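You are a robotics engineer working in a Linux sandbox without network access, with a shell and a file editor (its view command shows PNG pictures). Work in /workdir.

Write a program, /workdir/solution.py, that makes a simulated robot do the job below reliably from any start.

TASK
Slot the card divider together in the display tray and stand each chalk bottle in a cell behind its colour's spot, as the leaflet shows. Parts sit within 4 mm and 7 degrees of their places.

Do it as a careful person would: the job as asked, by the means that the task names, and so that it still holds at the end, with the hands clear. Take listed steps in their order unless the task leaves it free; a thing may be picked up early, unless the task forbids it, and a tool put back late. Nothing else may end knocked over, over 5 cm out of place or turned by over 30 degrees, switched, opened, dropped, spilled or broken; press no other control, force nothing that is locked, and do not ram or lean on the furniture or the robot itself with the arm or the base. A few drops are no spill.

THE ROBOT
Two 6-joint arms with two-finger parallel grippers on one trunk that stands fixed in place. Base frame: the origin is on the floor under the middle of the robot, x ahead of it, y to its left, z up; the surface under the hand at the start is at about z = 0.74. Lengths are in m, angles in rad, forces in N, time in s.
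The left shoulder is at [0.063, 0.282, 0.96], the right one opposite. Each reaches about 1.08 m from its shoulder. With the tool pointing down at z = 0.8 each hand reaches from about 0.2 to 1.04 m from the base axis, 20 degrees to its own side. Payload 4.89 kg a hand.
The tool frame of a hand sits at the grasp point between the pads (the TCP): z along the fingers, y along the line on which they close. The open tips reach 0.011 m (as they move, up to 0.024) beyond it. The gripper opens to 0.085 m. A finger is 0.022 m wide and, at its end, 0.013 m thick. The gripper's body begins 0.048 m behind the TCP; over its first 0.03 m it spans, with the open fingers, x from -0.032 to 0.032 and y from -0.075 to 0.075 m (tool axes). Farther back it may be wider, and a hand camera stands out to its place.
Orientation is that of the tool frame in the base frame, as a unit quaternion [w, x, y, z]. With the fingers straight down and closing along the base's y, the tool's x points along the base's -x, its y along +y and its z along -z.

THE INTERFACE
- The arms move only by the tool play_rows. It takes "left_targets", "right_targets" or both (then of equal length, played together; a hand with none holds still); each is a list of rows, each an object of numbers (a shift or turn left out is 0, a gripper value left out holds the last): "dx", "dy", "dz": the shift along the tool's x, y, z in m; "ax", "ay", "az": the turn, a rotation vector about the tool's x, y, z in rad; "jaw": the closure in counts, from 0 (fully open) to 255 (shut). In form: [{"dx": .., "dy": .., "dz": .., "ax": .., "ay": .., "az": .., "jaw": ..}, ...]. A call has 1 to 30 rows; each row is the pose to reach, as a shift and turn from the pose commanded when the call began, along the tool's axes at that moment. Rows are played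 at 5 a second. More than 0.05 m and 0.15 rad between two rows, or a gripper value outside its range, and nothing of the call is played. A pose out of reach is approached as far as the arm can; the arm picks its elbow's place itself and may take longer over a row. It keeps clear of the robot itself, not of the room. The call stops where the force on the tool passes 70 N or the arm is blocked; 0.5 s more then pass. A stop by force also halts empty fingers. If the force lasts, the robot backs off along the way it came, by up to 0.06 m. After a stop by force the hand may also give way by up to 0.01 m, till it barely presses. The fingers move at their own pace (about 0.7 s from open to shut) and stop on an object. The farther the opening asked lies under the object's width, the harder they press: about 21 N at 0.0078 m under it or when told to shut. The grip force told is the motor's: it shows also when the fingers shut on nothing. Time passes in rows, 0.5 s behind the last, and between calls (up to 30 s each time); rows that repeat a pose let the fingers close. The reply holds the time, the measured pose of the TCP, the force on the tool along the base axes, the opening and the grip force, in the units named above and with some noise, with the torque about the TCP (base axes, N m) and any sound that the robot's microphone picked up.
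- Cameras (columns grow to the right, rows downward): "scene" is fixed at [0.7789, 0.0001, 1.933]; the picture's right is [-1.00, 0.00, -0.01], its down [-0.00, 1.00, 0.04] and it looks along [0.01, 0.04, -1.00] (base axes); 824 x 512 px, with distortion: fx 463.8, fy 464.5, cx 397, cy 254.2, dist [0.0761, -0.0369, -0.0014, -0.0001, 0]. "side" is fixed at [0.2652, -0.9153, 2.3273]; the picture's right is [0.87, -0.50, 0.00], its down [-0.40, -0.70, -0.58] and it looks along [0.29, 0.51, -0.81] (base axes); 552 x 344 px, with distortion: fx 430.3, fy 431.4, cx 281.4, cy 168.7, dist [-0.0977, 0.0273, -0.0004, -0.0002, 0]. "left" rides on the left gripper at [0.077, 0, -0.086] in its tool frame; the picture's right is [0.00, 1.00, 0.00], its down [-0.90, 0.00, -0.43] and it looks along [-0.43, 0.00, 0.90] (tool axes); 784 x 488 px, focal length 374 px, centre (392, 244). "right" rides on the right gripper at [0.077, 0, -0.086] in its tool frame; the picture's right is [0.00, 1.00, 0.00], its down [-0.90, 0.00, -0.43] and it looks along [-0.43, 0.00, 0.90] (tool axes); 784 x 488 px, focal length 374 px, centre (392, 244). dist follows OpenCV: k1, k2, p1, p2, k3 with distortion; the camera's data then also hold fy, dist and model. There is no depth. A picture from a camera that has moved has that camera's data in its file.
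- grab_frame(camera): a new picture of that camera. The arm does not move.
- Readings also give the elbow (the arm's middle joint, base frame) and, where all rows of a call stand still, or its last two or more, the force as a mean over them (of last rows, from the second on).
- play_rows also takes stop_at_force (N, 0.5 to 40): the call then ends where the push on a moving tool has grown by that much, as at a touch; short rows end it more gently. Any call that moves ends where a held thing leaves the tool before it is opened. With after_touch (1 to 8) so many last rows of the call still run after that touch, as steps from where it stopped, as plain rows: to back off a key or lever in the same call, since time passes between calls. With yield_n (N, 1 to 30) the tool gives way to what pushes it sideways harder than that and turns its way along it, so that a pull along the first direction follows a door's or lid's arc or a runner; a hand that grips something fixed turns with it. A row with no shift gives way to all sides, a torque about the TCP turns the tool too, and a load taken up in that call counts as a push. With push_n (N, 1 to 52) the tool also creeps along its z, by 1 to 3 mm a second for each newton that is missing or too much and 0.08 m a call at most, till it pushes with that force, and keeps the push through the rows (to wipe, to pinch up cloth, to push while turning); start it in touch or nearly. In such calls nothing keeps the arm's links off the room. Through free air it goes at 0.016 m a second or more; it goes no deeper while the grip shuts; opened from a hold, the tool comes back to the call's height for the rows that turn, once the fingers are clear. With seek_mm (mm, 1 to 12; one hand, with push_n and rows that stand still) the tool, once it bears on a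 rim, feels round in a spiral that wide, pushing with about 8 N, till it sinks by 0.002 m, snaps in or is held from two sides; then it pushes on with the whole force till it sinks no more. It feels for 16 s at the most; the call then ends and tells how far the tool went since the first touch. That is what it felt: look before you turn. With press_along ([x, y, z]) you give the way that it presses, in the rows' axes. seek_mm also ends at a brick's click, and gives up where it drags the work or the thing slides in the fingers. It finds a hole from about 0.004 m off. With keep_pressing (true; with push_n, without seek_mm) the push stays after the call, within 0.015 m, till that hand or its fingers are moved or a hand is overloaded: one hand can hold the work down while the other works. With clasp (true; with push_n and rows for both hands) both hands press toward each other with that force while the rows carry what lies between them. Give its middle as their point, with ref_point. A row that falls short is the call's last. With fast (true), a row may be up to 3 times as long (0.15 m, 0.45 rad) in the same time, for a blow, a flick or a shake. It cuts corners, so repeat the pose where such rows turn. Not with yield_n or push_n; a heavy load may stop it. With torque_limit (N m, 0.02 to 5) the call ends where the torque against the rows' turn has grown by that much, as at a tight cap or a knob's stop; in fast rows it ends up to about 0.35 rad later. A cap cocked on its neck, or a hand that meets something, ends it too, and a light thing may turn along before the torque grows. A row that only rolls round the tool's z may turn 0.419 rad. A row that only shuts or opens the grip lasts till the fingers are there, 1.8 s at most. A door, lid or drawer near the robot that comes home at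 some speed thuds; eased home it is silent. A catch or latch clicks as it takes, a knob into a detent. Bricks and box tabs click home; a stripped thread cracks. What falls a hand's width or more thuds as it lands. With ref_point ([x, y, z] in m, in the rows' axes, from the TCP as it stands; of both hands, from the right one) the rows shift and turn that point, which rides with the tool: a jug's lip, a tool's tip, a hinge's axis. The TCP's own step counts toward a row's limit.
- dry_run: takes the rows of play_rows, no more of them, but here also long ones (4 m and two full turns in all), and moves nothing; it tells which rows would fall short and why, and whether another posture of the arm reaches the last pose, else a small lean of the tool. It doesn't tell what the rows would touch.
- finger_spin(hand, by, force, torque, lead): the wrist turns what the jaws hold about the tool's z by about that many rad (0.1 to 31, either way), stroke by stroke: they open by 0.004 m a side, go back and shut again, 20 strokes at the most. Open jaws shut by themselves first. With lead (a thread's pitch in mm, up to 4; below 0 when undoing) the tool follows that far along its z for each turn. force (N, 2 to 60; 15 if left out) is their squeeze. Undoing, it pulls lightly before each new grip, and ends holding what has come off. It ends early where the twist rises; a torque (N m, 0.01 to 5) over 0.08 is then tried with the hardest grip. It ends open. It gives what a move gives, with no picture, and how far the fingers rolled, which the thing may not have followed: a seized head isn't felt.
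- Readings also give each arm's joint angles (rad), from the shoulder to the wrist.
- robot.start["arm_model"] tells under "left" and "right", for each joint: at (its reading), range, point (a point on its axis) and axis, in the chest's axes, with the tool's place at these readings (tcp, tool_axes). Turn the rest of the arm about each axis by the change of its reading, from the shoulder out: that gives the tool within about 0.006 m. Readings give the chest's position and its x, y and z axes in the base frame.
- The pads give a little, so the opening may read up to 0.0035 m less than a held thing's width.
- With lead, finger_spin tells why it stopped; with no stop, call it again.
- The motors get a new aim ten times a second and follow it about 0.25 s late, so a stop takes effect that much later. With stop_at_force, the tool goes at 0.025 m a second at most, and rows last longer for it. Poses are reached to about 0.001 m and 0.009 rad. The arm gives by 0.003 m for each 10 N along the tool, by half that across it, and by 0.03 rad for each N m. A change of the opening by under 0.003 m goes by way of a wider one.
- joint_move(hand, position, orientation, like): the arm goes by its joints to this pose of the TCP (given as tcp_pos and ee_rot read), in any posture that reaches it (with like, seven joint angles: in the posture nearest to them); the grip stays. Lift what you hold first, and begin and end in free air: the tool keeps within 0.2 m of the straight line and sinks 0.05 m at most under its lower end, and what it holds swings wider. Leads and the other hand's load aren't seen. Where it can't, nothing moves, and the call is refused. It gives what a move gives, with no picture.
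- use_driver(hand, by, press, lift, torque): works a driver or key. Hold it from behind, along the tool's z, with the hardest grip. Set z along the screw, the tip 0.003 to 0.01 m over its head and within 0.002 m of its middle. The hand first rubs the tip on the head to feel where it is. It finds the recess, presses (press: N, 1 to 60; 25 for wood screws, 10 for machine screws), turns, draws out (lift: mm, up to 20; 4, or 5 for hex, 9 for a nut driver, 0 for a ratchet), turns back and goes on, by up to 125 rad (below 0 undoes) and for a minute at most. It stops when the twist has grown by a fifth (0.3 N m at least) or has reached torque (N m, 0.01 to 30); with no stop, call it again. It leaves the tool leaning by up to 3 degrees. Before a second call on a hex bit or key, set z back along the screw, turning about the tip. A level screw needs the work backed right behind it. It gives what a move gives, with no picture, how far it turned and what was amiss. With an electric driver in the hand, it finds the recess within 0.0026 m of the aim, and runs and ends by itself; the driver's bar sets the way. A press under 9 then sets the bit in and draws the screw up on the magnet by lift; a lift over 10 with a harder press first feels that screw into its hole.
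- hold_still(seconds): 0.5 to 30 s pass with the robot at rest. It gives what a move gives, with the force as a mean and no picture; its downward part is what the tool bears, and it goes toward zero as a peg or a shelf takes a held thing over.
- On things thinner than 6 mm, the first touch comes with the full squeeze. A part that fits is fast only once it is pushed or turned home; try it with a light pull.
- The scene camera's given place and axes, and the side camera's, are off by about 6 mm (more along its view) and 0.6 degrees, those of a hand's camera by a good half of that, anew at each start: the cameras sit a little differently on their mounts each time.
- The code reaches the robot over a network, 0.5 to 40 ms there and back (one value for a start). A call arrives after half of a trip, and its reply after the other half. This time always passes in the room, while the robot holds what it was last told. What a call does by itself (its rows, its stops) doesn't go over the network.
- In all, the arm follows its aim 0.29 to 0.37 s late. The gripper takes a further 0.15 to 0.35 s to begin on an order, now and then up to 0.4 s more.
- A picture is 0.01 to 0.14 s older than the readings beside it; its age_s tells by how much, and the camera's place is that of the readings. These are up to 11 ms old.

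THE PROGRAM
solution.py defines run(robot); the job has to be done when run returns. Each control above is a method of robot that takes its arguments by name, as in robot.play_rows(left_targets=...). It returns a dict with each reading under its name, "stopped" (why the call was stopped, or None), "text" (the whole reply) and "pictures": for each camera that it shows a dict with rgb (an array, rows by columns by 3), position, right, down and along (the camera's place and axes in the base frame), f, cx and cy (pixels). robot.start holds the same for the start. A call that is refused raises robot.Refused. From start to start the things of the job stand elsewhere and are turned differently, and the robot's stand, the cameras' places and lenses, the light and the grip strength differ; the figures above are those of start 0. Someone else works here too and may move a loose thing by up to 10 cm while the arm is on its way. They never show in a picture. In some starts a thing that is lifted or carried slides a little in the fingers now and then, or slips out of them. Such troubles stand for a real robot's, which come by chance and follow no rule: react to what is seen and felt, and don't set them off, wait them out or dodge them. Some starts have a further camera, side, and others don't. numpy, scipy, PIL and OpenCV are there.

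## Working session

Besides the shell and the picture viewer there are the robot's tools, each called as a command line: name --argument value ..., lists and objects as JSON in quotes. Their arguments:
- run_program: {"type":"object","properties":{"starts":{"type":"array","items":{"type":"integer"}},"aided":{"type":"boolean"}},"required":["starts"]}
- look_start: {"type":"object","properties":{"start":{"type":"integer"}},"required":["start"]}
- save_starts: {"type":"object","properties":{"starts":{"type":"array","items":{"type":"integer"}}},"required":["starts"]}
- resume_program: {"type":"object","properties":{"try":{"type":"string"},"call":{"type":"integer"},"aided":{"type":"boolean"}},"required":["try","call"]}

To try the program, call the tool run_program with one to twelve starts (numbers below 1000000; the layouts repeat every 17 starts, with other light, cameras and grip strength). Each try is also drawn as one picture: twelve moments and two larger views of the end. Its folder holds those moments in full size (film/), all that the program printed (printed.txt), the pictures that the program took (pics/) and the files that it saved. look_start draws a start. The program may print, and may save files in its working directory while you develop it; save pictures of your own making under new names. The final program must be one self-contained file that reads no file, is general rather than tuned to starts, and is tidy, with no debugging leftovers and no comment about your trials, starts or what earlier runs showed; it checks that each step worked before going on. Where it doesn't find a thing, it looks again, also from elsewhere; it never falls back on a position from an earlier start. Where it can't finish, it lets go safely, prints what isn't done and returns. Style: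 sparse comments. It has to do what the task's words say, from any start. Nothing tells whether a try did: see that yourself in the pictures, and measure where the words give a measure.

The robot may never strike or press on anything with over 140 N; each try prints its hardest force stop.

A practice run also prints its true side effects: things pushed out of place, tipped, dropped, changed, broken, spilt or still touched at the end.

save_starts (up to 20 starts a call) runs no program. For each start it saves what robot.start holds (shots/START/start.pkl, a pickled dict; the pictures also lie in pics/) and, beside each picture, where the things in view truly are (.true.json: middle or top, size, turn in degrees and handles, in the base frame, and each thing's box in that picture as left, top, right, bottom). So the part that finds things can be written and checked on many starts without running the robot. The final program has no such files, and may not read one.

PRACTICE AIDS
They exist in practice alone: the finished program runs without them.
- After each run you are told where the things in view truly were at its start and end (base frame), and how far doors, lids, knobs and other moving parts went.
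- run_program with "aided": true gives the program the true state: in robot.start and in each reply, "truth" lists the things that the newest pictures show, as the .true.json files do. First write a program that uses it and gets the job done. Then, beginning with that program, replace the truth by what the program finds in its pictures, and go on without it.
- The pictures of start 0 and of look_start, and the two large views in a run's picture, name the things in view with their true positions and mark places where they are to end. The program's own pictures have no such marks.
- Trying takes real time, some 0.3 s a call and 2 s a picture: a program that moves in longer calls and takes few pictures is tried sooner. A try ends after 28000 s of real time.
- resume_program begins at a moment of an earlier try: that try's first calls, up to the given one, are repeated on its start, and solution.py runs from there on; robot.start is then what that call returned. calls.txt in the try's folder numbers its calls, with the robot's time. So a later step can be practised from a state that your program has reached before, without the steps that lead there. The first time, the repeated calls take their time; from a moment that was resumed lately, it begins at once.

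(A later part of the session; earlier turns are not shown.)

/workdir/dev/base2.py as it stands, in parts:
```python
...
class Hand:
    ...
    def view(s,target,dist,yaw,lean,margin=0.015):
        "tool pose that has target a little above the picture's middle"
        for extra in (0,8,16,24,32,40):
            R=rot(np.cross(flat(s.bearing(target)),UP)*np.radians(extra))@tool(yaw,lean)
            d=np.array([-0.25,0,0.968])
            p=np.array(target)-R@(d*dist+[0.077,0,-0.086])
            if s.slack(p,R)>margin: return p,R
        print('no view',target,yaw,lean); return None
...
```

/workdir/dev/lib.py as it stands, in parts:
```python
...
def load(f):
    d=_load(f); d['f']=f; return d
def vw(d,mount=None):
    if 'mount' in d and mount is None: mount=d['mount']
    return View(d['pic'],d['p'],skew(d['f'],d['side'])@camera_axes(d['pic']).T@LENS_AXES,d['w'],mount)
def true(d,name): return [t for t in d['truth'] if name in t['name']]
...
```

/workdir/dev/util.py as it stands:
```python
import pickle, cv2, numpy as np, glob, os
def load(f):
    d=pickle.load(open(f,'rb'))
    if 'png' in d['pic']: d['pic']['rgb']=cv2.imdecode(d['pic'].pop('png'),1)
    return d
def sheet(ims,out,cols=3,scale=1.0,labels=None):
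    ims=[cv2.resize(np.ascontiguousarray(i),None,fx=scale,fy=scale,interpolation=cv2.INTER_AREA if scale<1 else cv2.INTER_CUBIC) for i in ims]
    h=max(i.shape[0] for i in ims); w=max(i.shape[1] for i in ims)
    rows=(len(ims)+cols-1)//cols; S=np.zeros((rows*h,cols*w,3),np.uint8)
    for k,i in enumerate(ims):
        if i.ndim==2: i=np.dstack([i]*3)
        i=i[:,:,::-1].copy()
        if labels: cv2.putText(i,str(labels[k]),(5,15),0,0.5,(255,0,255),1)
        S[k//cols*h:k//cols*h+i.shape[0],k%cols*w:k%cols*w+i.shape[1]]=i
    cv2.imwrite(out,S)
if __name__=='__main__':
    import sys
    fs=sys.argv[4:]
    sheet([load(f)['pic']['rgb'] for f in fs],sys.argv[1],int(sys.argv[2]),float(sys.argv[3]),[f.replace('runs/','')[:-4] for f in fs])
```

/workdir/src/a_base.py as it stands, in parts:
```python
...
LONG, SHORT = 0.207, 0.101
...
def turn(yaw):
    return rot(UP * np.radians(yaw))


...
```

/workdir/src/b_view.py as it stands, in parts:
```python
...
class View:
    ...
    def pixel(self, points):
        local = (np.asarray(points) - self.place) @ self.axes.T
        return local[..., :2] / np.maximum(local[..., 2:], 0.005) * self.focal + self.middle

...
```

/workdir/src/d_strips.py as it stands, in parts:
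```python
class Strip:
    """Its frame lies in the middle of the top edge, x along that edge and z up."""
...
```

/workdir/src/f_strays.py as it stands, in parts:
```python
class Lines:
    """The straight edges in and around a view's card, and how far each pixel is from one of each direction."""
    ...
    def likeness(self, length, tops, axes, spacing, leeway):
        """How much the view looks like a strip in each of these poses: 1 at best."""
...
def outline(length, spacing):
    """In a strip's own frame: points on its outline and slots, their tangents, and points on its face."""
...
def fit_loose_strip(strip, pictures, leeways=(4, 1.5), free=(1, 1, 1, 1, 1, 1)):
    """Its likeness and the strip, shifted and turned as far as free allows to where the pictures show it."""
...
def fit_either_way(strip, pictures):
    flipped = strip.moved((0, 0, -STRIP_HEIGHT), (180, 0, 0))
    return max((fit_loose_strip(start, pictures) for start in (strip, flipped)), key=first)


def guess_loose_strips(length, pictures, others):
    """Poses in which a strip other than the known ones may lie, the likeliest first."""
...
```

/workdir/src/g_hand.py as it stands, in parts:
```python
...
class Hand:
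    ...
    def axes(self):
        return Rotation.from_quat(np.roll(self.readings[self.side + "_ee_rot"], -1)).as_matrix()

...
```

```bash
cd /workdir && for s in 0 1 5; do echo "=== $s"; grep -v "^TEXT\|felt\|^STOP.*as much\|^STOP.*push" runs/021_start$s/log.txt | cut -c1-420 | head -90; done; tail -4 /tmp/s3.out
```

```text
=== 0
call 36 set_long_strip/carry_strip/take_strip/take_strip/pinch grip True 0.0027
grip 95.8 long divider strip 0.0027 16.6 [-74.  20.   0.] [ 7.7  0.3 33.8]
MOVED 98.6 set_long_strip/carry_strip/take_strip long divider strip [0.955, 0.403, 0.815] [0.952, 0.404, 0.799] -74.0 -73.0 5 R [0.6197, -0.4499, 1.0385] L [0.9523, 0.406, 0.8492]
DROPPED call 39 0 [('long ', [0.955, 0.404, 0.799], -74.0, 2), ('short', [0.792, 0.357, 0.783], -74.0, 0), ('short', [0.845, 0.372, 0.783], -74.0, 0), ('short', [0.898, 0.387, 0.783], -74.0, 0)]
MOVED 101.7 set_long_strip/carry_strip long divider strip [0.952, 0.404, 0.799] [0.954, 0.404, 0.839] -73.0 -74.0 2 R [0.6197, -0.4499, 1.0384] L [0.9519, 0.4056, 0.8894]
>> search_strip call 41 (0.207, [0.9519 0.4057 0.8894])
MOVED 104.0 set_long_strip/carry_strip/search_strip long divider strip [0.954, 0.404, 0.839] [0.954, 0.406, 0.87] -74.0 -74.0 2 R [0.6196, -0.45, 1.0393] L [0.9522, 0.4069, 0.9207]
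MOVED 107.8 set_long_strip/carry_strip/search_strip long divider strip [0.954, 0.406, 0.87] [0.932, 0.401, 0.765] -74.0 -74.0 90 R [0.6196, -0.4499, 1.0394] L [0.9229, 0.44, 0.9991]
<< search_strip call 63 Strip(207 mid [0.9315 0.4007 0.7657] yaw 106 pitch -0 tilt 92) [('long ', [0.932, 0.401, 0.765], -74.0, 90), ('short', [0.792, 0.357, 0.783], -74.0, 0), ('short', [0.845, 0.372, 0.783], -74.0, 0), ('short', [0.895, 0.386, 0.783], -74.0, 6)]
>> plan_lift call 63 (Strip(207 mid [0.9315 0.4007 0.7657] yaw 106 pitch -0 tilt 92), array)
<< plan_lift call 63 (([0.9076 0.4808 0.7868], R[106.  -0.  -2.], (0.08, 0.07)), (([0.6648 0.3108 0.9344], R[145. -30.  35.]), Strip(207 mid [0.7239 0.2538 0.9609] yaw 145 pitch -30 tilt 60), ([-0.101   0.     -0.0065], R[ 0. 45.  0.]))) [('long ', [0.932, 0.401, 0.765], -74.0, 90), ('short', [0.792, 0.357, 0.783], -74.0, 0), ('short', [0.845, 0.372, 0.783], -74.0, 0), ('short', [0.895, 0.386, 0.783], -74.0, 6)]
>> lift_stray call 63 ([0.9076 0.4808 0.7868], R[106.  -0.  -2.], (0.08, 0.07))
call 68 set_long_strip/carry_strip/take_stray/lift_stray grip True 0.0702
grip 189.6 long divider strip 0.0702 20.8 [106.  -0.  -2.] [84.5 -0.3 11.9]
<< lift_stray call 69 True [('long ', [0.931, 0.4, 0.988], -74.0, 90), ('short', [0.792, 0.357, 0.783], -74.0, 0), ('short', [0.845, 0.372, 0.783], -74.0, 0), ('short', [0.895, 0.386, 0.783], -74.0, 6)]
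>> hand_over call 69 (([0.6648 0.3108 0.9344], R[145. -30.  35.]), Strip(207 mid [0.7239 0.2538 0.9609] yaw 145 pitch -30 tilt 60), ([-0.101   0.     -0.0065], R[ 0. 45.  0.]))
call 81 set_long_strip/carry_strip/take_stray/hand_over grip True 0.0032
grip 228.9 long divider strip 0.0032 16.2 [177.  -2. -45.] [-56.8  -0.1  92.7]
<< hand_over call 85 True [('long ', [0.724, 0.26, 0.967], -36.0, 60), ('short', [0.792, 0.357, 0.783], -74.0, 0), ('short', [0.845, 0.372, 0.783], -74.0, 0), ('short', [0.895, 0.386, 0.783], -74.0, 6)]
>> hand_back call 85 (Strip(207 mid [0.7239 0.2538 0.9609] yaw 145 pitch -30 tilt 60), ([-0.101   0.     -0.0065], R[ 0. 45.  0.]), Strip(207 mid [0.7399 0.0499 0.7851] yaw -90 pitch 0 tilt 0), (20, 25, 30))
call 99 set_long_strip/carry_strip/take_stray/hand_back/pinch grip True 0.0032
grip 276.8 long divider strip 0.0032 16.7 [-105.   20.    0.] [ 7.4 -0.2 33.5]
<< hand_back call 102 ([0.7399 0.0537 0.819 ], R[-90.  21.   0.]) [('long ', [0.719, 0.249, 0.945], -105.0, 0), ('short', [0.792, 0.357, 0.783], -74.0, 0), ('short', [0.845, 0.372, 0.783], -74.0, 0), ('short', [0.895, 0.386, 0.783], -74.0, 6)]
call 105 feel set_long_strip/carry_strip aim [0.7399 0.0537 0.815 ] thing ([0.741, 0.049, 0.885], -90.0, 0, [0.849, 0.921]) tcp [0.7411 0.0541 0.9187]
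STOP 298.6 set_long_strip/carry_strip/feel_down stopped in row 27 (left hand): the force on the to L [0.7405, 0.0542, 0.8192] R [0.6202, -0.4499, 1.0394]
call 112 set_long_strip grip True 0.0026
grip 314.0 long divider strip 0.0026 16.5 [90.  0.  0.] [-84.    0.2  37.2]
STRIP None [  0.8   0.4   0.  -89.9  -0. ] true (array([ 0.1,  0.1, -0.1]), -90.0, 0)
call 127 set_short_strip/carry_strip/take_strip/take_strip/pinch grip True 0.0028
grip 342.6 short divider strip 0.0028 15.4 [-74.   0.   0.] [ 0.6  0.  35.3]
STOP 348.6 set_short_strip/carry_strip stopped in row 16 (left hand): the held thing left L [0.7441, 0.1798, 0.9212] R [0.7401, -0.0344, 0.8218]
SLID 348.6 after 6.0 s dz 0.103 short divider strip [   1.5   29.  -130.9] [0.745, 0.209, 0.755] -14.0 73 [0.74, 0.771] 0.0
LOST 348.6 call 129 set_short_strip/carry_strip [0.7441 0.1798 0.9212]
>> search_strip call 130 (0.101, [0.7442 0.1792 0.9607])
<< search_strip call 159 Strip(101 mid [0.7446 0.2091 0.7555] yaw -14 pitch 5 tilt 73) [('long ', [0.74, 0.05, 0.785], -90.0, 0), ('short', [0.745, 0.209, 0.755], -14.0, 73), ('short', [0.845, 0.372, 0.783], -74.0, 0), ('short', [0.895, 0.386, 0.783], -74.0, 6)]
call 169 set_short_strip/carry_strip/take_strip/take_strip/pinch grip True 0.003
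grip 437.6 short divider strip 0.003 15.7 [-74.   0.  -0.] [ 0.2 -0.2 35.2]
call 172 feel set_short_strip/carry_strip/lower aim [0.7414 0.1033 0.869 ] thing ([0.741, 0.105, 0.886], 0.0, 0, [0.851, 0.921]) tcp [0.7411 0.1047 0.9209]
call 174 feel set_short_strip/carry_strip/lower aim [0.7414 0.1031 0.849 ] thing ([0.741, 0.102, 0.834], 0.0, 0, [0.799, 0.869]) tcp [0.7413 0.1025 0.8689]
MOVED 455.0 set_short_strip short divider strip [0.741, 0.103, 0.813] [0.74, 0.103, 0.785] 0.0 0.0 0 R [0.7401, -0.0342, 0.8217] L [0.7424, 0.1035, 0.8487]
STOP 462.1 set_short_strip/press stopped in row 15 (left hand): the force on the to L [0.741, 0.1034, 0.8439] R [0.7401, -0.0342, 0.8217]
STRIP None [  0.2   0.5   0.5 -90.3   0.3] true (array([ 0.1,  0.1, -0.1]), -90.0, 0)
call 199 set_short_strip/carry_strip/take_strip/take_strip/pinch grip True 0.0033
grip 497.7 short divider strip 0.0033 15.8 [-74.   0.   0.] [-0.3 -0.3 32.3]
call 202 feel set_short_strip/carry_strip/lower aim [0.7402 0.0504 0.867 ] thing ([0.741, 0.05, 0.888], 0.0, 0, [0.853, 0.923]) tcp [0.7412 0.0507 0.9199]
call 203 feel set_short_strip/carry_strip/lower aim [0.7401 0.0504 0.847 ] thing ([0.74, 0.05, 0.834], 0.0, 0, [0.799, 0.869]) tcp [0.74   0.0503 0.8666]
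MOVED 513.8 set_short_strip short divider strip [0.74, 0.05, 0.814] [0.74, 0.05, 0.785] 0.0 0.0 0 R [0.6189, -0.4504, 1.0385] L [0.7403, 0.0505, 0.8465]
STOP 520.6 set_short_strip/press stopped in row 13 (left hand): the force on the to L [0.7398, 0.0504, 0.8437] R [0.6188, -0.4504, 1.0386]
STRIP None [ -0.2   0.3   0.9 -90.2   0.2] true (array([ 0.1,  0.1, -0.1]), -90.0, 0)
>> search_strip call 214 (0.101, [0.7446 0.2091 0.7555])
<< search_strip call 245 Strip(101 mid [0.7446 0.2088 0.7559] yaw -13 pitch 5 tilt 73) [('long ', [0.74, 0.05, 0.785], -90.0, 0), ('short', [0.745, 0.209, 0.755], -14.0, 73), ('short', [0.74, 0.103, 0.785], 0.0, 0), ('short', [0.74, 0.05, 0.785], 0.0, 0)]
>> plan_lift call 245 (Strip(101 mid [0.7446 0.2088 0.7559] yaw -13 pitch 5 tilt 73), array)
<< plan_lift call 245 (([0.7295 0.2189 0.775 ], R[-13.   5. -17.], (0.08, 0.07)), (([0.7077 0.2804 0.9647], R[-35.  30. -35.]), Strip(101 mid [0.7185 0.2576 0.9571] yaw -35 pitch 30 tilt 60), ([ 0.048  -0.     -0.0065], R[180.  45.   0.]))) [('long ', [0.74, 0.05, 0.785], -90.0, 0), ('short', [0.745, 0.209, 0.755], -14.0, 73), ('short', [0.74, 0.103, 0.785], 0.0, 0), ('short', [0.74, 0.05, 0.785], 0.0, 0)]
>> lift_stray call 245 ([0.7295 0.2189 0.775 ], R[-13.   5. -17.], (0.08, 0.07))
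STOP 620.6 set_short_strip/carry_strip/take_stray/lift_stray stopped in row 21 (left hand): the force on the to L [0.7299, 0.2164, 0.7674] R [0.6188, -0.4505, 1.0385]
call 251 set_short_strip/carry_strip/take_stray/lift_stray grip True 0.07
grip 623.4 short divider strip 0.07 21.5 [-14.   5. -17.] [-15.2  -0.   16.6]
<< lift_stray call 252 True [('long ', [0.74, 0.05, 0.785], -90.0, 0), ('short', [0.745, 0.21, 0.986], -14.0, 71), ('short', [0.74, 0.103, 0.785], 0.0, 0), ('short', [0.74, 0.05, 0.785], 0.0, 0)]
>> hand_over call 252 (([0.7077 0.2804 0.9647], R[-35.  30. -35.]), Strip(101 mid [0.7185 0.2576 0.9571] yaw -35 pitch 30 tilt 60), ([ 0.048  -0.     -0.0065], R[180.  45.   0.]))
STOP 684.0 set_short_strip/carry_strip/take_stray/hand_over stopped in row 23 (left hand): the force on the to L [0.7299, 0.2163, 0.7696] R [0.6199, -0.4504, 1.0396]
<< hand_over call 274 False [('long ', [0.74, 0.05, 0.785], -90.0, 0), ('short', [0.745, 0.208, 0.755], -13.0, 73), ('short', [0.74, 0.103, 0.785], 0.0, 0), ('short', [0.74, 0.05, 0.785], 0.0, 0)]
>> search_strip call 274 (0.101, [0.7298 0.2167 0.8395])
<< search_strip call 305 Strip(101 mid [0.7446 0.2085 0.7553] yaw -13 pitch 5 tilt 73) [('long ', [0.74, 0.05, 0.785], -90.0, 0), ('short', [0.745, 0.208, 0.755], -13.0, 73), ('short', [0.74, 0.103, 0.785], 0.0, 0), ('short', [0.74, 0.05, 0.785], 0.0, 0)]
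>> plan_lift call 305 (Strip(101 mid [0.7446 0.2085 0.7553] yaw -13 pitch 5 tilt 73), array)
<< plan_lift call 305 (([0.7345 0.218  0.7766], R[-17.  -7. -17.], (0.08, 0.07)), (([0.7079 0.2775 0.9632], R[-37.  27. -32.]), Strip(101 mid [0.7185 0.2561 0.9545] yaw -29 pitch 37 tilt 62), ([ 0.048  -0.     -0.0065], R[180.  45.   0.]))) [('long ', [0.74, 0.05, 0.785], -90.0, 0), ('short', [0.745, 0.208, 0.755], -13.0, 73), ('short', [0.74, 0.103, 0.785], 0.0, 0), ('short', [0.74, 0.05, 0.785], 0.0, 0)]
>> lift_stray call 305 ([0.7345 0.218  0.7766], R[-17.  -7. -17.], (0.08, 0.07))
call 310 set_short_strip/carry_strip/take_stray/lift_stray grip True 0.0698
grip 782.6 short divider strip 0.0698 20.2 [-17.  -7. -17.] [-16.2  -0.1  13.4]
<< lift_stray call 311 True [('long ', [0.74, 0.05, 0.785], -90.0, 0), ('short', [0.745, 0.208, 0.985], -13.0, 73), ('short', [0.74, 0.103, 0.785], 0.0, 0), ('short', [0.74, 0.05, 0.785], 0.0, 0)]
>> hand_over call 311 (([0.7079 0.2775 0.9632], R[-37.  27. -32.]), Strip(101 mid [0.7185 0.2561 0.9545] yaw -29 pitch 37 tilt 62), ([ 0.048  -0.     -0.0065], R[180.  45.   0.]))
call 323 set_short_strip/carry_strip/take_stray/hand_over grip True 0.0028
grip 821.3 short divider strip 0.0028 15.6 [-173.   -5.  -40.] [-11.5   0.2  56.4]
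<< hand_over call 326 True [('long ', [0.74, 0.05, 0.785], -90.0, 0), ('short', [0.719, 0.261, 0.961], -28.0, 62), ('short', [0.74, 0.103, 0.785], 0.0, 0), ('short', [0.74, 0.05, 0.785], 0.0, 0)]
>> hand_back call 326 (Strip(101 mid [0.7185 0.2561 0.9545] yaw -29 pitch 37 tilt 62), ([ 0.048  -0.     -0.0065], R[180.  45.   0.]), Strip(101 mid [ 0.7397 -0.0028  0.7851] yaw -0 pitch 0 tilt 0), (0, 10, 15, 20, 25, 30, 35))
call 335 set_short_strip/carry_strip/take_stray/hand_back/pinch grip True 0.0027
grip 858.0 short divider strip 0.0027 16.3 [-105.    0.   -0.] [-0.1  0.1 34.6]
<< hand_back call 339 ([ 0.7398 -0.0028  0.8195], R[-0.  0.  0.]) [('long ', [0.74, 0.05, 0.785], -90.0, 0), ('short', [0.72, 0.249, 0.942], -105.0, 1), ('short', [0.74, 0.103, 0.785], 0.0, 0), ('short', [0.74, 0.05, 0.785], 0.0, 0)]
call 342 feel set_short_strip/carry_strip/lower aim [ 0.7398 -0.0028  0.8675] thing ([0.741, -0.003, 0.884], 0.0, 1, [0.848, 0.92]) tcp [ 0.7409 -0.0029  0.9191]
call 343 feel set_short_strip/carry_strip/lower aim [ 0.7395 -0.0026  0.8475] thing ([0.739, -0.002, 0.833], 0.0, 1, [0.797, 0.869]) tcp [ 0.7389 -0.0021  0.8676]
MOVED 885.6 set_short_strip short divider strip [0.74, -0.002, 0.813] [0.74, -0.002, 0.785] 0.0 0.0 0 R [0.6197, -0.4495, 1.041] L [0.7401, -0.0023, 0.848]
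STOP 892.8 set_short_strip/press stopped in row 15 (left hand): the force on the to L [0.7393, -0.0028, 0.844] R [0.6196, -0.4495, 1.041]
STRIP None [ -0.4  -1.1   0.3 -90.    0.3] true (array([-0.6, -0.8, -0.1]), -90.0, 0)
STRIP 1 [-1.5 -0.3  0.3 -0.3 -0.2] true (array([-0.6, -0.8, -0.1]), 0.0, 0)
STRIP 0 [-0.3 -0.5  0.3  0.  -0.1] true (array([-0.6, -0.8, -0.1]), 0.0, 0)
STRIP -1 [-1.1 -0.7 -0.4 -0.   0. ] true (array([-0.6,  0.2, -0.1]), 0.0, 0)
The divider is built and all bottles stand in their cells.
aim errors [0.6432 0.5878 0.614 ] [1.5573 1.4232 1.5   ] cpu 135 clock 909.6 calls 358 pics 83
=== 1
call 38 set_long_strip/carry_strip/take_strip/take_strip/pinch grip True 0.0032
grip 101.3 long divider strip 0.0032 36.3 [-70.  20.   0.] [ 9.3 -0.  33.2]
call 41 feel set_long_strip/carry_strip aim [ 0.7398 -0.0986  0.8174] thing ([0.739, -0.1, 0.888], -90.0, 0, [0.853, 0.923]) tcp [ 0.7385 -0.0971  0.9222]
call 48 set_long_strip grip True 0.0027
grip 131.8 long divider strip 0.0027 35.1 [90. -0. -0.] [-83.5  -0.3  37.9]
STRIP None [ -0.1  -1.1  -0.  -90.    0. ] true (array([ 0.2, -1.9, -0.2]), -90.0, 0)
call 63 set_short_strip/carry_strip/take_strip/take_strip/pinch grip True 0.0028
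grip 162.1 short divider strip 0.0028 35.7 [-70.   0.  -0.] [ 0.4 -0.1 35.4]
MOVED 165.3 set_short_strip/carry_strip/take_strip short divider strip [0.647, 0.227, 0.813] [0.649, 0.227, 0.799] -70.0 -70.0 3 R [0.7394, -0.1853, 0.8234] L [0.646, 0.2255, 0.849]
DROPPED call 66 1 [('long ', [0.74, -0.102, 0.785], -90.0, 0), ('short', [0.647, 0.227, 0.799], -70.0, 1), ('short', [0.701, 0.245, 0.783], -70.0, 0), ('short', [0.752, 0.263, 0.783], -70.0, 0)]
MOVED 168.6 set_short_strip/carry_strip short divider strip [0.649, 0.227, 0.799] [0.646, 0.225, 0.84] -70.0 -70.0 1 R [0.7394, -0.1853, 0.8234] L [0.6454, 0.2239, 0.8903]
>> search_strip call 67 (0.101, [0.6454 0.2239 0.8903])
MOVED 169.8 set_short_strip/carry_strip/search_strip short divider strip [0.646, 0.225, 0.84] [0.646, 0.225, 0.871] -70.0 -70.0 1 R [0.7394, -0.1854, 0.8234] L [0.6452, 0.2238, 0.9213]
MOVED 173.4 set_short_strip/carry_strip/search_strip short divider strip [0.646, 0.225, 0.871] [0.675, 0.236, 0.782] -70.0 -70.0 58 R [0.7394, -0.1853, 0.8234] L [0.6639, 0.2645, 0.9982]
<< search_strip call 97 Strip(101 mid [0.6747 0.2363 0.7813] yaw -70 pitch 1 tilt 58) [('long ', [0.74, -0.102, 0.785], -90.0, 0), ('short', [0.675, 0.236, 0.782], -70.0, 58), ('short', [0.704, 0.246, 0.783], -70.0, 7), ('short', [0.752, 0.263, 0.783], -70.0, 0)]
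call 107 set_short_strip/carry_strip/take_strip/take_strip/pinch grip False 0.0088
call 119 set_short_strip/carry_strip/take_strip/take_strip/pinch grip True 0.0029
grip 285.8 short divider strip 0.0029 35.3 [-70.  -0.   0.] [-0.2  0.3 35.2]
call 122 feel set_short_strip/carry_strip/lower aim [ 0.7411 -0.0482  0.8706] thing ([0.74, -0.048, 0.886], 0.0, 0, [0.851, 0.921]) tcp [ 0.7399 -0.0485  0.9214]
call 124 feel set_short_strip/carry_strip/lower aim [ 0.7412 -0.0481  0.8506] thing ([0.742, -0.047, 0.835], 0.0, 0, [0.799, 0.87]) tcp [ 0.7417 -0.0477  0.8698]
MOVED 303.5 set_short_strip short divider strip [0.742, -0.047, 0.816] [0.742, -0.049, 0.785] 0.0 -1.0 0 R [0.7394, -0.1853, 0.8233] L [0.7427, -0.0472, 0.8509]
STOP 311.1 set_short_strip/press stopped in row 16 (left hand): the force on the to L [0.74, -0.0481, 0.8437] R [0.7393, -0.1852, 0.8234]
STRIP None [  0.8  -1.1   0.5 -90.3   0.3] true (array([ 1.2, -1.9, -0.2]), -90.0, 0)
call 149 set_short_strip/carry_strip/take_strip/take_strip/pinch grip False 0.0095
MOVED 383.6 set_short_strip/carry_strip/take_strip/take_strip/pinch short divider strip [0.701, 0.245, 0.783] [0.703, 0.245, 0.788] -70.0 -70.0 3 R [0.62, -0.4498, 1.0419] L [0.7005, 0.246, 0.8221]
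call 161 set_short_strip/carry_strip/take_strip/take_strip/pinch grip False 0.0096
call 173 set_short_strip/carry_strip/take_strip/take_strip/pinch grip False 0.0097
call 185 set_short_strip/carry_strip/take_strip/take_strip/pinch grip False 0.01
call 197 set_short_strip/carry_strip/take_strip/take_strip/pinch grip False 0.0092
MOVED 477.5 set_short_strip/carry_strip/take_strip/take_strip/pinch short divider strip [0.703, 0.245, 0.788] [0.704, 0.246, 0.783] -70.0 -70.0 7 R [0.6202, -0.4497, 1.0418] L [0.7006, 0.2459, 0.8245]
call 209 set_short_strip/carry_strip/take_strip/take_strip/pinch grip False 0.0085
Not finished: no strip could be taken from the block. Still to place: 2 of the 4 strips and 8 of the 8 bottles.
aim errors [0.8402 0.7829 1.5372] [1.9107 1.6671 5.2607] cpu 50 clock 518.8 calls 215 pics 44
=== 5
MOVED 100.2 set_long_strip/carry_strip/take_strip/take_strip/pinch short divider strip [0.774, 0.131, 0.783] [0.779, 0.128, 0.783] -97.0 -96.0 3 R [0.6199, -0.4508, 1.0409] L [0.9364, 0.1145, 0.8166]
MOVED 100.2 set_long_strip/carry_strip/take_strip/take_strip/pinch short divider strip [0.883, 0.117, 0.783] [0.888, 0.116, 0.783] -97.0 -96.0 3 R [0.6199, -0.4508, 1.0409] L [0.9364, 0.1145, 0.8166]
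call 38 set_long_strip/carry_strip/take_strip/take_strip/pinch grip True 0.0029
grip 100.2 long divider strip 0.0029 28.2 [-97.  20.   6.] [ 7.5 -0.1 33.2]
MOVED 102.4 set_long_strip/carry_strip/take_strip short divider strip [0.828, 0.124, 0.783] [0.833, 0.122, 0.783] -97.0 -96.0 0 R [0.6199, -0.4508, 1.0408] L [0.9366, 0.114, 0.9162]
MOVED 106.5 set_long_strip/carry_strip/take_strip long divider strip [0.85, 0.014, 0.883] [0.851, 0.004, 0.791] -93.0 -93.0 9 R [0.6199, -0.4508, 1.0408] L [0.8482, 0.0184, 0.9169]
DROPPED call 42 0 [('long ', [0.851, 0.004, 0.791], -93.0, 9), ('short', [0.778, 0.128, 0.783], -96.0, 0), ('short', [0.833, 0.122, 0.783], -96.0, 0), ('short', [0.887, 0.116, 0.783], -96.0, 0)]
>> search_strip call 44 (0.207, [0.8473 0.0194 0.9577])
<< search_strip call 65 Strip(207 mid [0.8513 0.0039 0.7944] yaw -93 pitch -9 tilt 9) [('long ', [0.851, 0.004, 0.791], -93.0, 9), ('short', [0.778, 0.128, 0.783], -96.0, 0), ('short', [0.833, 0.122, 0.783], -96.0, 0), ('short', [0.887, 0.116, 0.783], -96.0, 0)]
>> plan_lift call 65 (Strip(207 mid [0.8513 0.0039 0.7944] yaw -93 pitch -9 tilt 9), array)
<< plan_lift call 65 (([0.8523 0.004  0.8303], R[-92.  21.  -2.], (0.026, 0.003)), (([0.72   0.1535 0.9764], R[-90.  38.   0.]), Strip(207 mid [0.72   0.143  0.9421] yaw -90 pitch 7 tilt 7), ([ 0.101  -0.     -0.0065], R[180.  45.   0.]))) [('long ', [0.851, 0.004, 0.791], -93.0, 9), ('short', [0.778, 0.128, 0.783], -96.0, 0), ('short', [0.833, 0.122, 0.783], -96.0, 0), ('short', [0.887, 0.116, 0.783], -96.0, 0)]
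>> lift_stray call 65 ([0.8523 0.004  0.8303], R[-92.  21.  -2.], (0.026, 0.003))
call 70 set_long_strip/carry_strip/take_stray/lift_stray grip True 0.0032
grip 195.3 long divider strip 0.0032 28.7 [-92.  20.  -1.] [14.2 -0.4 36.6]
<< lift_stray call 71 True [('long ', [0.851, 0.004, 0.961], -93.0, 9), ('short', [0.778, 0.128, 0.783], -96.0, 0), ('short', [0.833, 0.122, 0.783], -96.0, 0), ('short', [0.887, 0.116, 0.783], -96.0, 0)]
>> hand_over call 71 (([0.72   0.1535 0.9764], R[-90.  38.   0.]), Strip(207 mid [0.72   0.143  0.9421] yaw -90 pitch 7 tilt 7), ([ 0.101  -0.     -0.0065], R[180.  45.   0.]))
call 82 set_long_strip/carry_strip/take_stray/hand_over grip True 0.003
grip 224.7 long divider strip 0.003 27.4 [90. 37.  0.] [-52.3  -0.4  92. ]
<< hand_over call 85 True [('long ', [0.72, 0.143, 0.938], -90.0, 8), ('short', [0.778, 0.128, 0.783], -96.0, 0), ('short', [0.833, 0.122, 0.783], -96.0, 0), ('short', [0.887, 0.116, 0.783], -96.0, 0)]
>> hand_back call 85 (Strip(207 mid [0.72   0.143  0.9421] yaw -90 pitch 7 tilt 7), ([ 0.101  -0.     -0.0065], R[180.  45.   0.]), Strip(207 mid [ 0.7399 -0.1     0.785 ] yaw -90 pitch 0 tilt 0), (20, 25, 30))
call 93 set_long_strip/carry_strip/take_stray/hand_back/pinch grip True 0.0033
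grip 253.9 long divider strip 0.0033 28.5 [-105.   20.   -0.] [ 7.7 -0.3 34. ]
<< hand_back call 96 ([ 0.7399 -0.0958  0.8191], R[-90.  20.  -0.]) [('long ', [0.722, 0.1, 0.945], -105.0, 0), ('short', [0.778, 0.128, 0.783], -96.0, 0), ('short', [0.833, 0.122, 0.783], -96.0, 0), ('short', [0.887, 0.116, 0.783], -96.0, 0)]
call 99 feel set_long_strip/carry_strip aim [ 0.7399 -0.0958  0.8151] thing ([0.74, -0.101, 0.884], -90.0, 0, [0.849, 0.92]) tcp [ 0.7398 -0.0961  0.9188]
STOP 275.2 set_long_strip/carry_strip/feel_down stopped in row 27 (left hand): the force on the to L [0.7399, -0.0959, 0.8197] R [0.6201, -0.45, 1.0403]
call 111 set_long_strip grip True 0.0027
grip 294.3 long divider strip 0.0027 28.0 [90. -0.  0.] [-83.8   0.1  36.9]
STRIP None [  0.3  -0.1   0.  -89.6  -0. ] true (array([ 0.1, -1. ,  0. ]), -90.0, 0)
call 126 set_short_strip/carry_strip/take_strip/take_strip/pinch grip True 0.0029
grip 322.4 short divider strip 0.0029 27.9 [-96.   0.   0.] [ 1.   0.4 34.4]
SLID 324.7 after 2.3 s dz 0.101 short divider strip [  -1.    -0.5 -100.9] [0.777, 0.128, 0.783] -96.0 0 [0.748, 0.818] 0.0001
LOST 324.7 call 127 set_short_strip/carry_strip [0.7775 0.1276 0.9183]
STOP 325.5 set_short_strip/carry_strip stopped in row 2 (left hand): the held thing left  L [0.7777, 0.1279, 0.9175] R [0.7408, -0.1848, 0.8221]
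>> search_strip call 128 (0.101, [0.7777 0.1279 0.9175])
Not finished: a strip that slipped away was not found. Still to place: 3 of the 4 strips and 8 of the 8 bottles.
aim errors [0.4109 0.4014 0.3969] [1.0424 0.8947 0.9   ] cpu 160 clock 777.2 calls 330 pics 102
30 s [0.86] err [-1.  1. -0.] z 0.782 tilt 59 late P [-52.  25. -44.] at [50.  6. -5.] | offer [-90.  52.   0.] R [90. 52.  0.] 19+2s
31 s [0.88] err [-0. -0. -0.] z 0.758 tilt 119 DRAG 16+2s
32 s [0.58 0.55 0.53] err [ 0. -0.  2.] z 0.783 tilt 6 upright 19+0s
33 s [0.63 0.55 0.53] err [-1.  0.  2.] z 0.799 tilt 0 upright 21+0s
```

```bash
cd /workdir && ls runs/021_start0/*hand_over* runs/021_start5/*search_strip* | head -40; cat dev/lib.py; python3 - <<'EOF'
import sys; sys.path.insert(0,'dev')
from lib import *
fs=sorted(glob.glob('runs/021_start0/*hand_over*.pkl'))[3:9]
ims=[np.clip(vw(load(f)).rgb,0,255).astype(np.uint8) for f in fs]
sheet(ims,'v/a.png',3,0.7,[f[-25:] for f in fs])
EOF
```

```text
runs/021_start0/025_right_hand_over.pkl
runs/021_start0/026_right_hand_over.pkl
runs/021_start0/027_right_hand_over.pkl
runs/021_start0/061_right_hand_over.pkl
runs/021_start0/062_right_hand_over.pkl
runs/021_start0/063_right_hand_over.pkl
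runs/021_start0/064_right_hand_over.pkl
runs/021_start0/065_right_hand_over.pkl
runs/021_start0/066_right_hand_over.pkl
runs/021_start0/077_right_hand_over.pkl
runs/021_start0/078_right_hand_over.pkl
runs/021_start0/079_right_hand_over.pkl
runs/021_start5/015_left_search_strip.pkl
runs/021_start5/016_left_search_strip.pkl
runs/021_start5/017_left_search_strip.pkl
runs/021_start5/018_left_search_strip.pkl
runs/021_start5/019_left_search_strip.pkl
runs/021_start5/020_left_search_strip.pkl
runs/021_start5/021_left_search_strip.pkl
runs/021_start5/022_left_search_strip.pkl
runs/021_start5/023_left_search_strip.pkl
runs/021_start5/024_left_search_strip.pkl
runs/021_start5/033_left_search_strip.pkl
runs/021_start5/034_left_search_strip.pkl
runs/021_start5/035_left_search_strip.pkl
runs/021_start5/036_left_search_strip.pkl
runs/021_start5/037_left_search_strip.pkl
runs/021_start5/038_left_search_strip.pkl
runs/021_start5/039_left_search_strip.pkl
runs/021_start5/040_left_search_strip.pkl
runs/021_start5/041_left_search_strip.pkl
runs/021_start5/042_left_search_strip.pkl
runs/021_start5/043_left_search_strip.pkl
runs/021_start5/044_left_search_strip.pkl
runs/021_start5/045_left_search_strip.pkl
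runs/021_start5/046_left_search_strip.pkl
runs/021_start5/047_left_search_strip.pkl
runs/021_start5/048_left_search_strip.pkl
runs/021_start5/049_left_search_strip.pkl
runs/021_start5/050_left_search_strip.pkl
import glob as _g
exec(''.join(open(f).read() for f in sorted(_g.glob('/workdir/src/[a-f]_*.py'))))
from util import *
_sk={}
def skew(f,side):
    r=os.path.dirname(f)
    if (r,side) not in _sk:
        ds=[pickle.load(open(g,'rb')) for g in sorted(glob.glob(f'{r}/*_{side}_*.pkl'))[:12]]
        _sk[r,side]=rot(np.mean([rotvec(d['R']@(camera_axes(d['pic']).T@LENS_AXES).T) for d in ds],0))
    return _sk[r,side]
_load=load
def load(f):
    d=_load(f); d['f']=f; return d
def vw(d,mount=None):
    if 'mount' in d and mount is None: mount=d['mount']
    return View(d['pic'],d['p'],skew(d['f'],d['side'])@camera_axes(d['pic']).T@LENS_AXES,d['w'],mount)
def true(d,name): return [t for t in d['truth'] if name in t['name']]
def draw(view,edges,reach=2,scale=1):
    im=np.clip(view.rgb,0,255).astype(np.uint8); im=cv2.resize(im,None,fx=scale,fy=scale,interpolation=cv2.INTER_CUBIC)
    for e in edges:
        if e.view is not view: continue
        m,n,w,want=e.search(reach)
        for p,q,ww,k in zip(e.pixels,m,w,want):
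            if k and np.abs(p).max()<2000: cv2.circle(im,tuple(np.rint((p+0.5)*scale-0.5).astype(int).tolist()),1,(0,255,0) if ww>0.1 and np.linalg.norm(p-q)<1.2 else (255,0,0) if ww>0.1 else (0,0,255),-1)
    return im
RUNS=sorted(glob.glob('/workdir/runs/008*'))+['/workdir/runs/007_start9']
np.set_printoptions(suppress=True,linewidth=200,precision=2)
```

View /workdir/v/a.png

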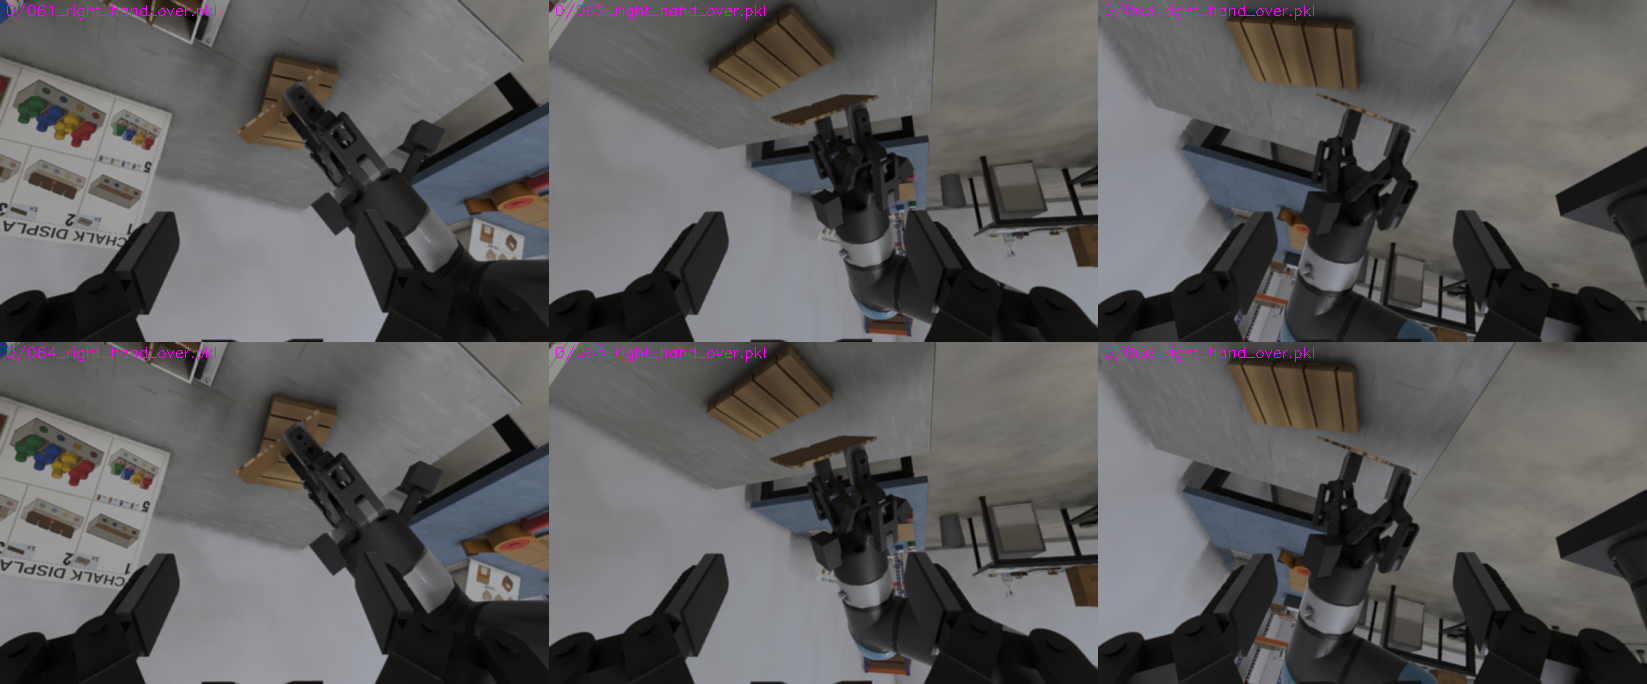

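```bash
cd /workdir && python3 - <<'EOF'
import sys; sys.path.insert(0,'dev')
from lib import *
fs=sorted(glob.glob('runs/021_start5/*search_strip*.pkl'))[10:20]
ds=[load(f) for f in fs]; V=[vw(d) for d in ds]
ims=[np.clip(v.rgb,0,255).astype(np.uint8) for v in V]
t=true(ds[0],'short'); print([(q['centre'],q['yaw'],q['tilt']) for q in t], true(ds[0],'block'))
s=Strip(SHORT,np.array([0.777,0.128,0.818]),turn(-96))
P=[Lines(v) for v in V]
for sl in (slice(0,5),slice(5,10)):
    v,q=fit_either_way(s,P[sl]); print(v,q.middle,q.axes[2,2],[round(float(p.likeness(SHORT,q.top,q.axes,0.004,1.5)),2) for p in P[sl]])
others=[Strip(SHORT,np.array([0.833,0.122,0.818]),turn(-96)),Strip(SHORT,np.array([0.887,0.116,0.818]),turn(-96)),Strip(LONG,np.array([0.74,-0.101,0.82]),turn(-90))]
for g in guess_loose_strips(SHORT,P[:5],others): print(g.middle,g.axes[2,2],fit_loose_strip(g,P[:5],(1.5,))[0])
for im,p in zip(ims,P):
    cv2.polylines(im,list(np.rint(p.ends*16).astype(np.int32)),False,(0,0,255),shift=4)
    for x in p.view.pixel(s.top+outline(SHORT,0.004)[0]@s.axes.T): cv2.circle(im,(int(round(x[0])),int(round(x[1]))),1,(0,255,0),-1)
sheet([im[0:330,200:600] for im in ims],'v/a.png',5,1,[f[-25:] for f in fs])
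EOF
```

```text
[([0.777, 0.128, 0.783], -96.0, 0), ([0.833, 0.122, 0.783], -96.0, 0), ([0.887, 0.116, 0.783], -96.0, 0)] [{'name': 'grooved block', 'centre': [0.86, 0.119, 0.752], 'size': [0.12, 0.22, 0.024], 'yaw': -96.0, 'tilt': 0, 'foot_top_z': [0.74, 0.764]}]
0.5200367033481598 [0.78 0.13 0.79] 0.9991144012237707 [0.42, 0.66, 0.46, 0.36, 0.69]
0.520160847902298 [0.78 0.13 0.79] 0.9975999664501897 [0.42, 0.55, 0.43, 0.68, 0.52]
[0.78 0.13 0.79] 0.9946849689492537 0.6177448511123658
[0.83 0.12 0.79] 0.9972436623988645 0.5402938902378083
[0.83 0.1  0.76] 0.06676763704590383 0.49062706232070924
```

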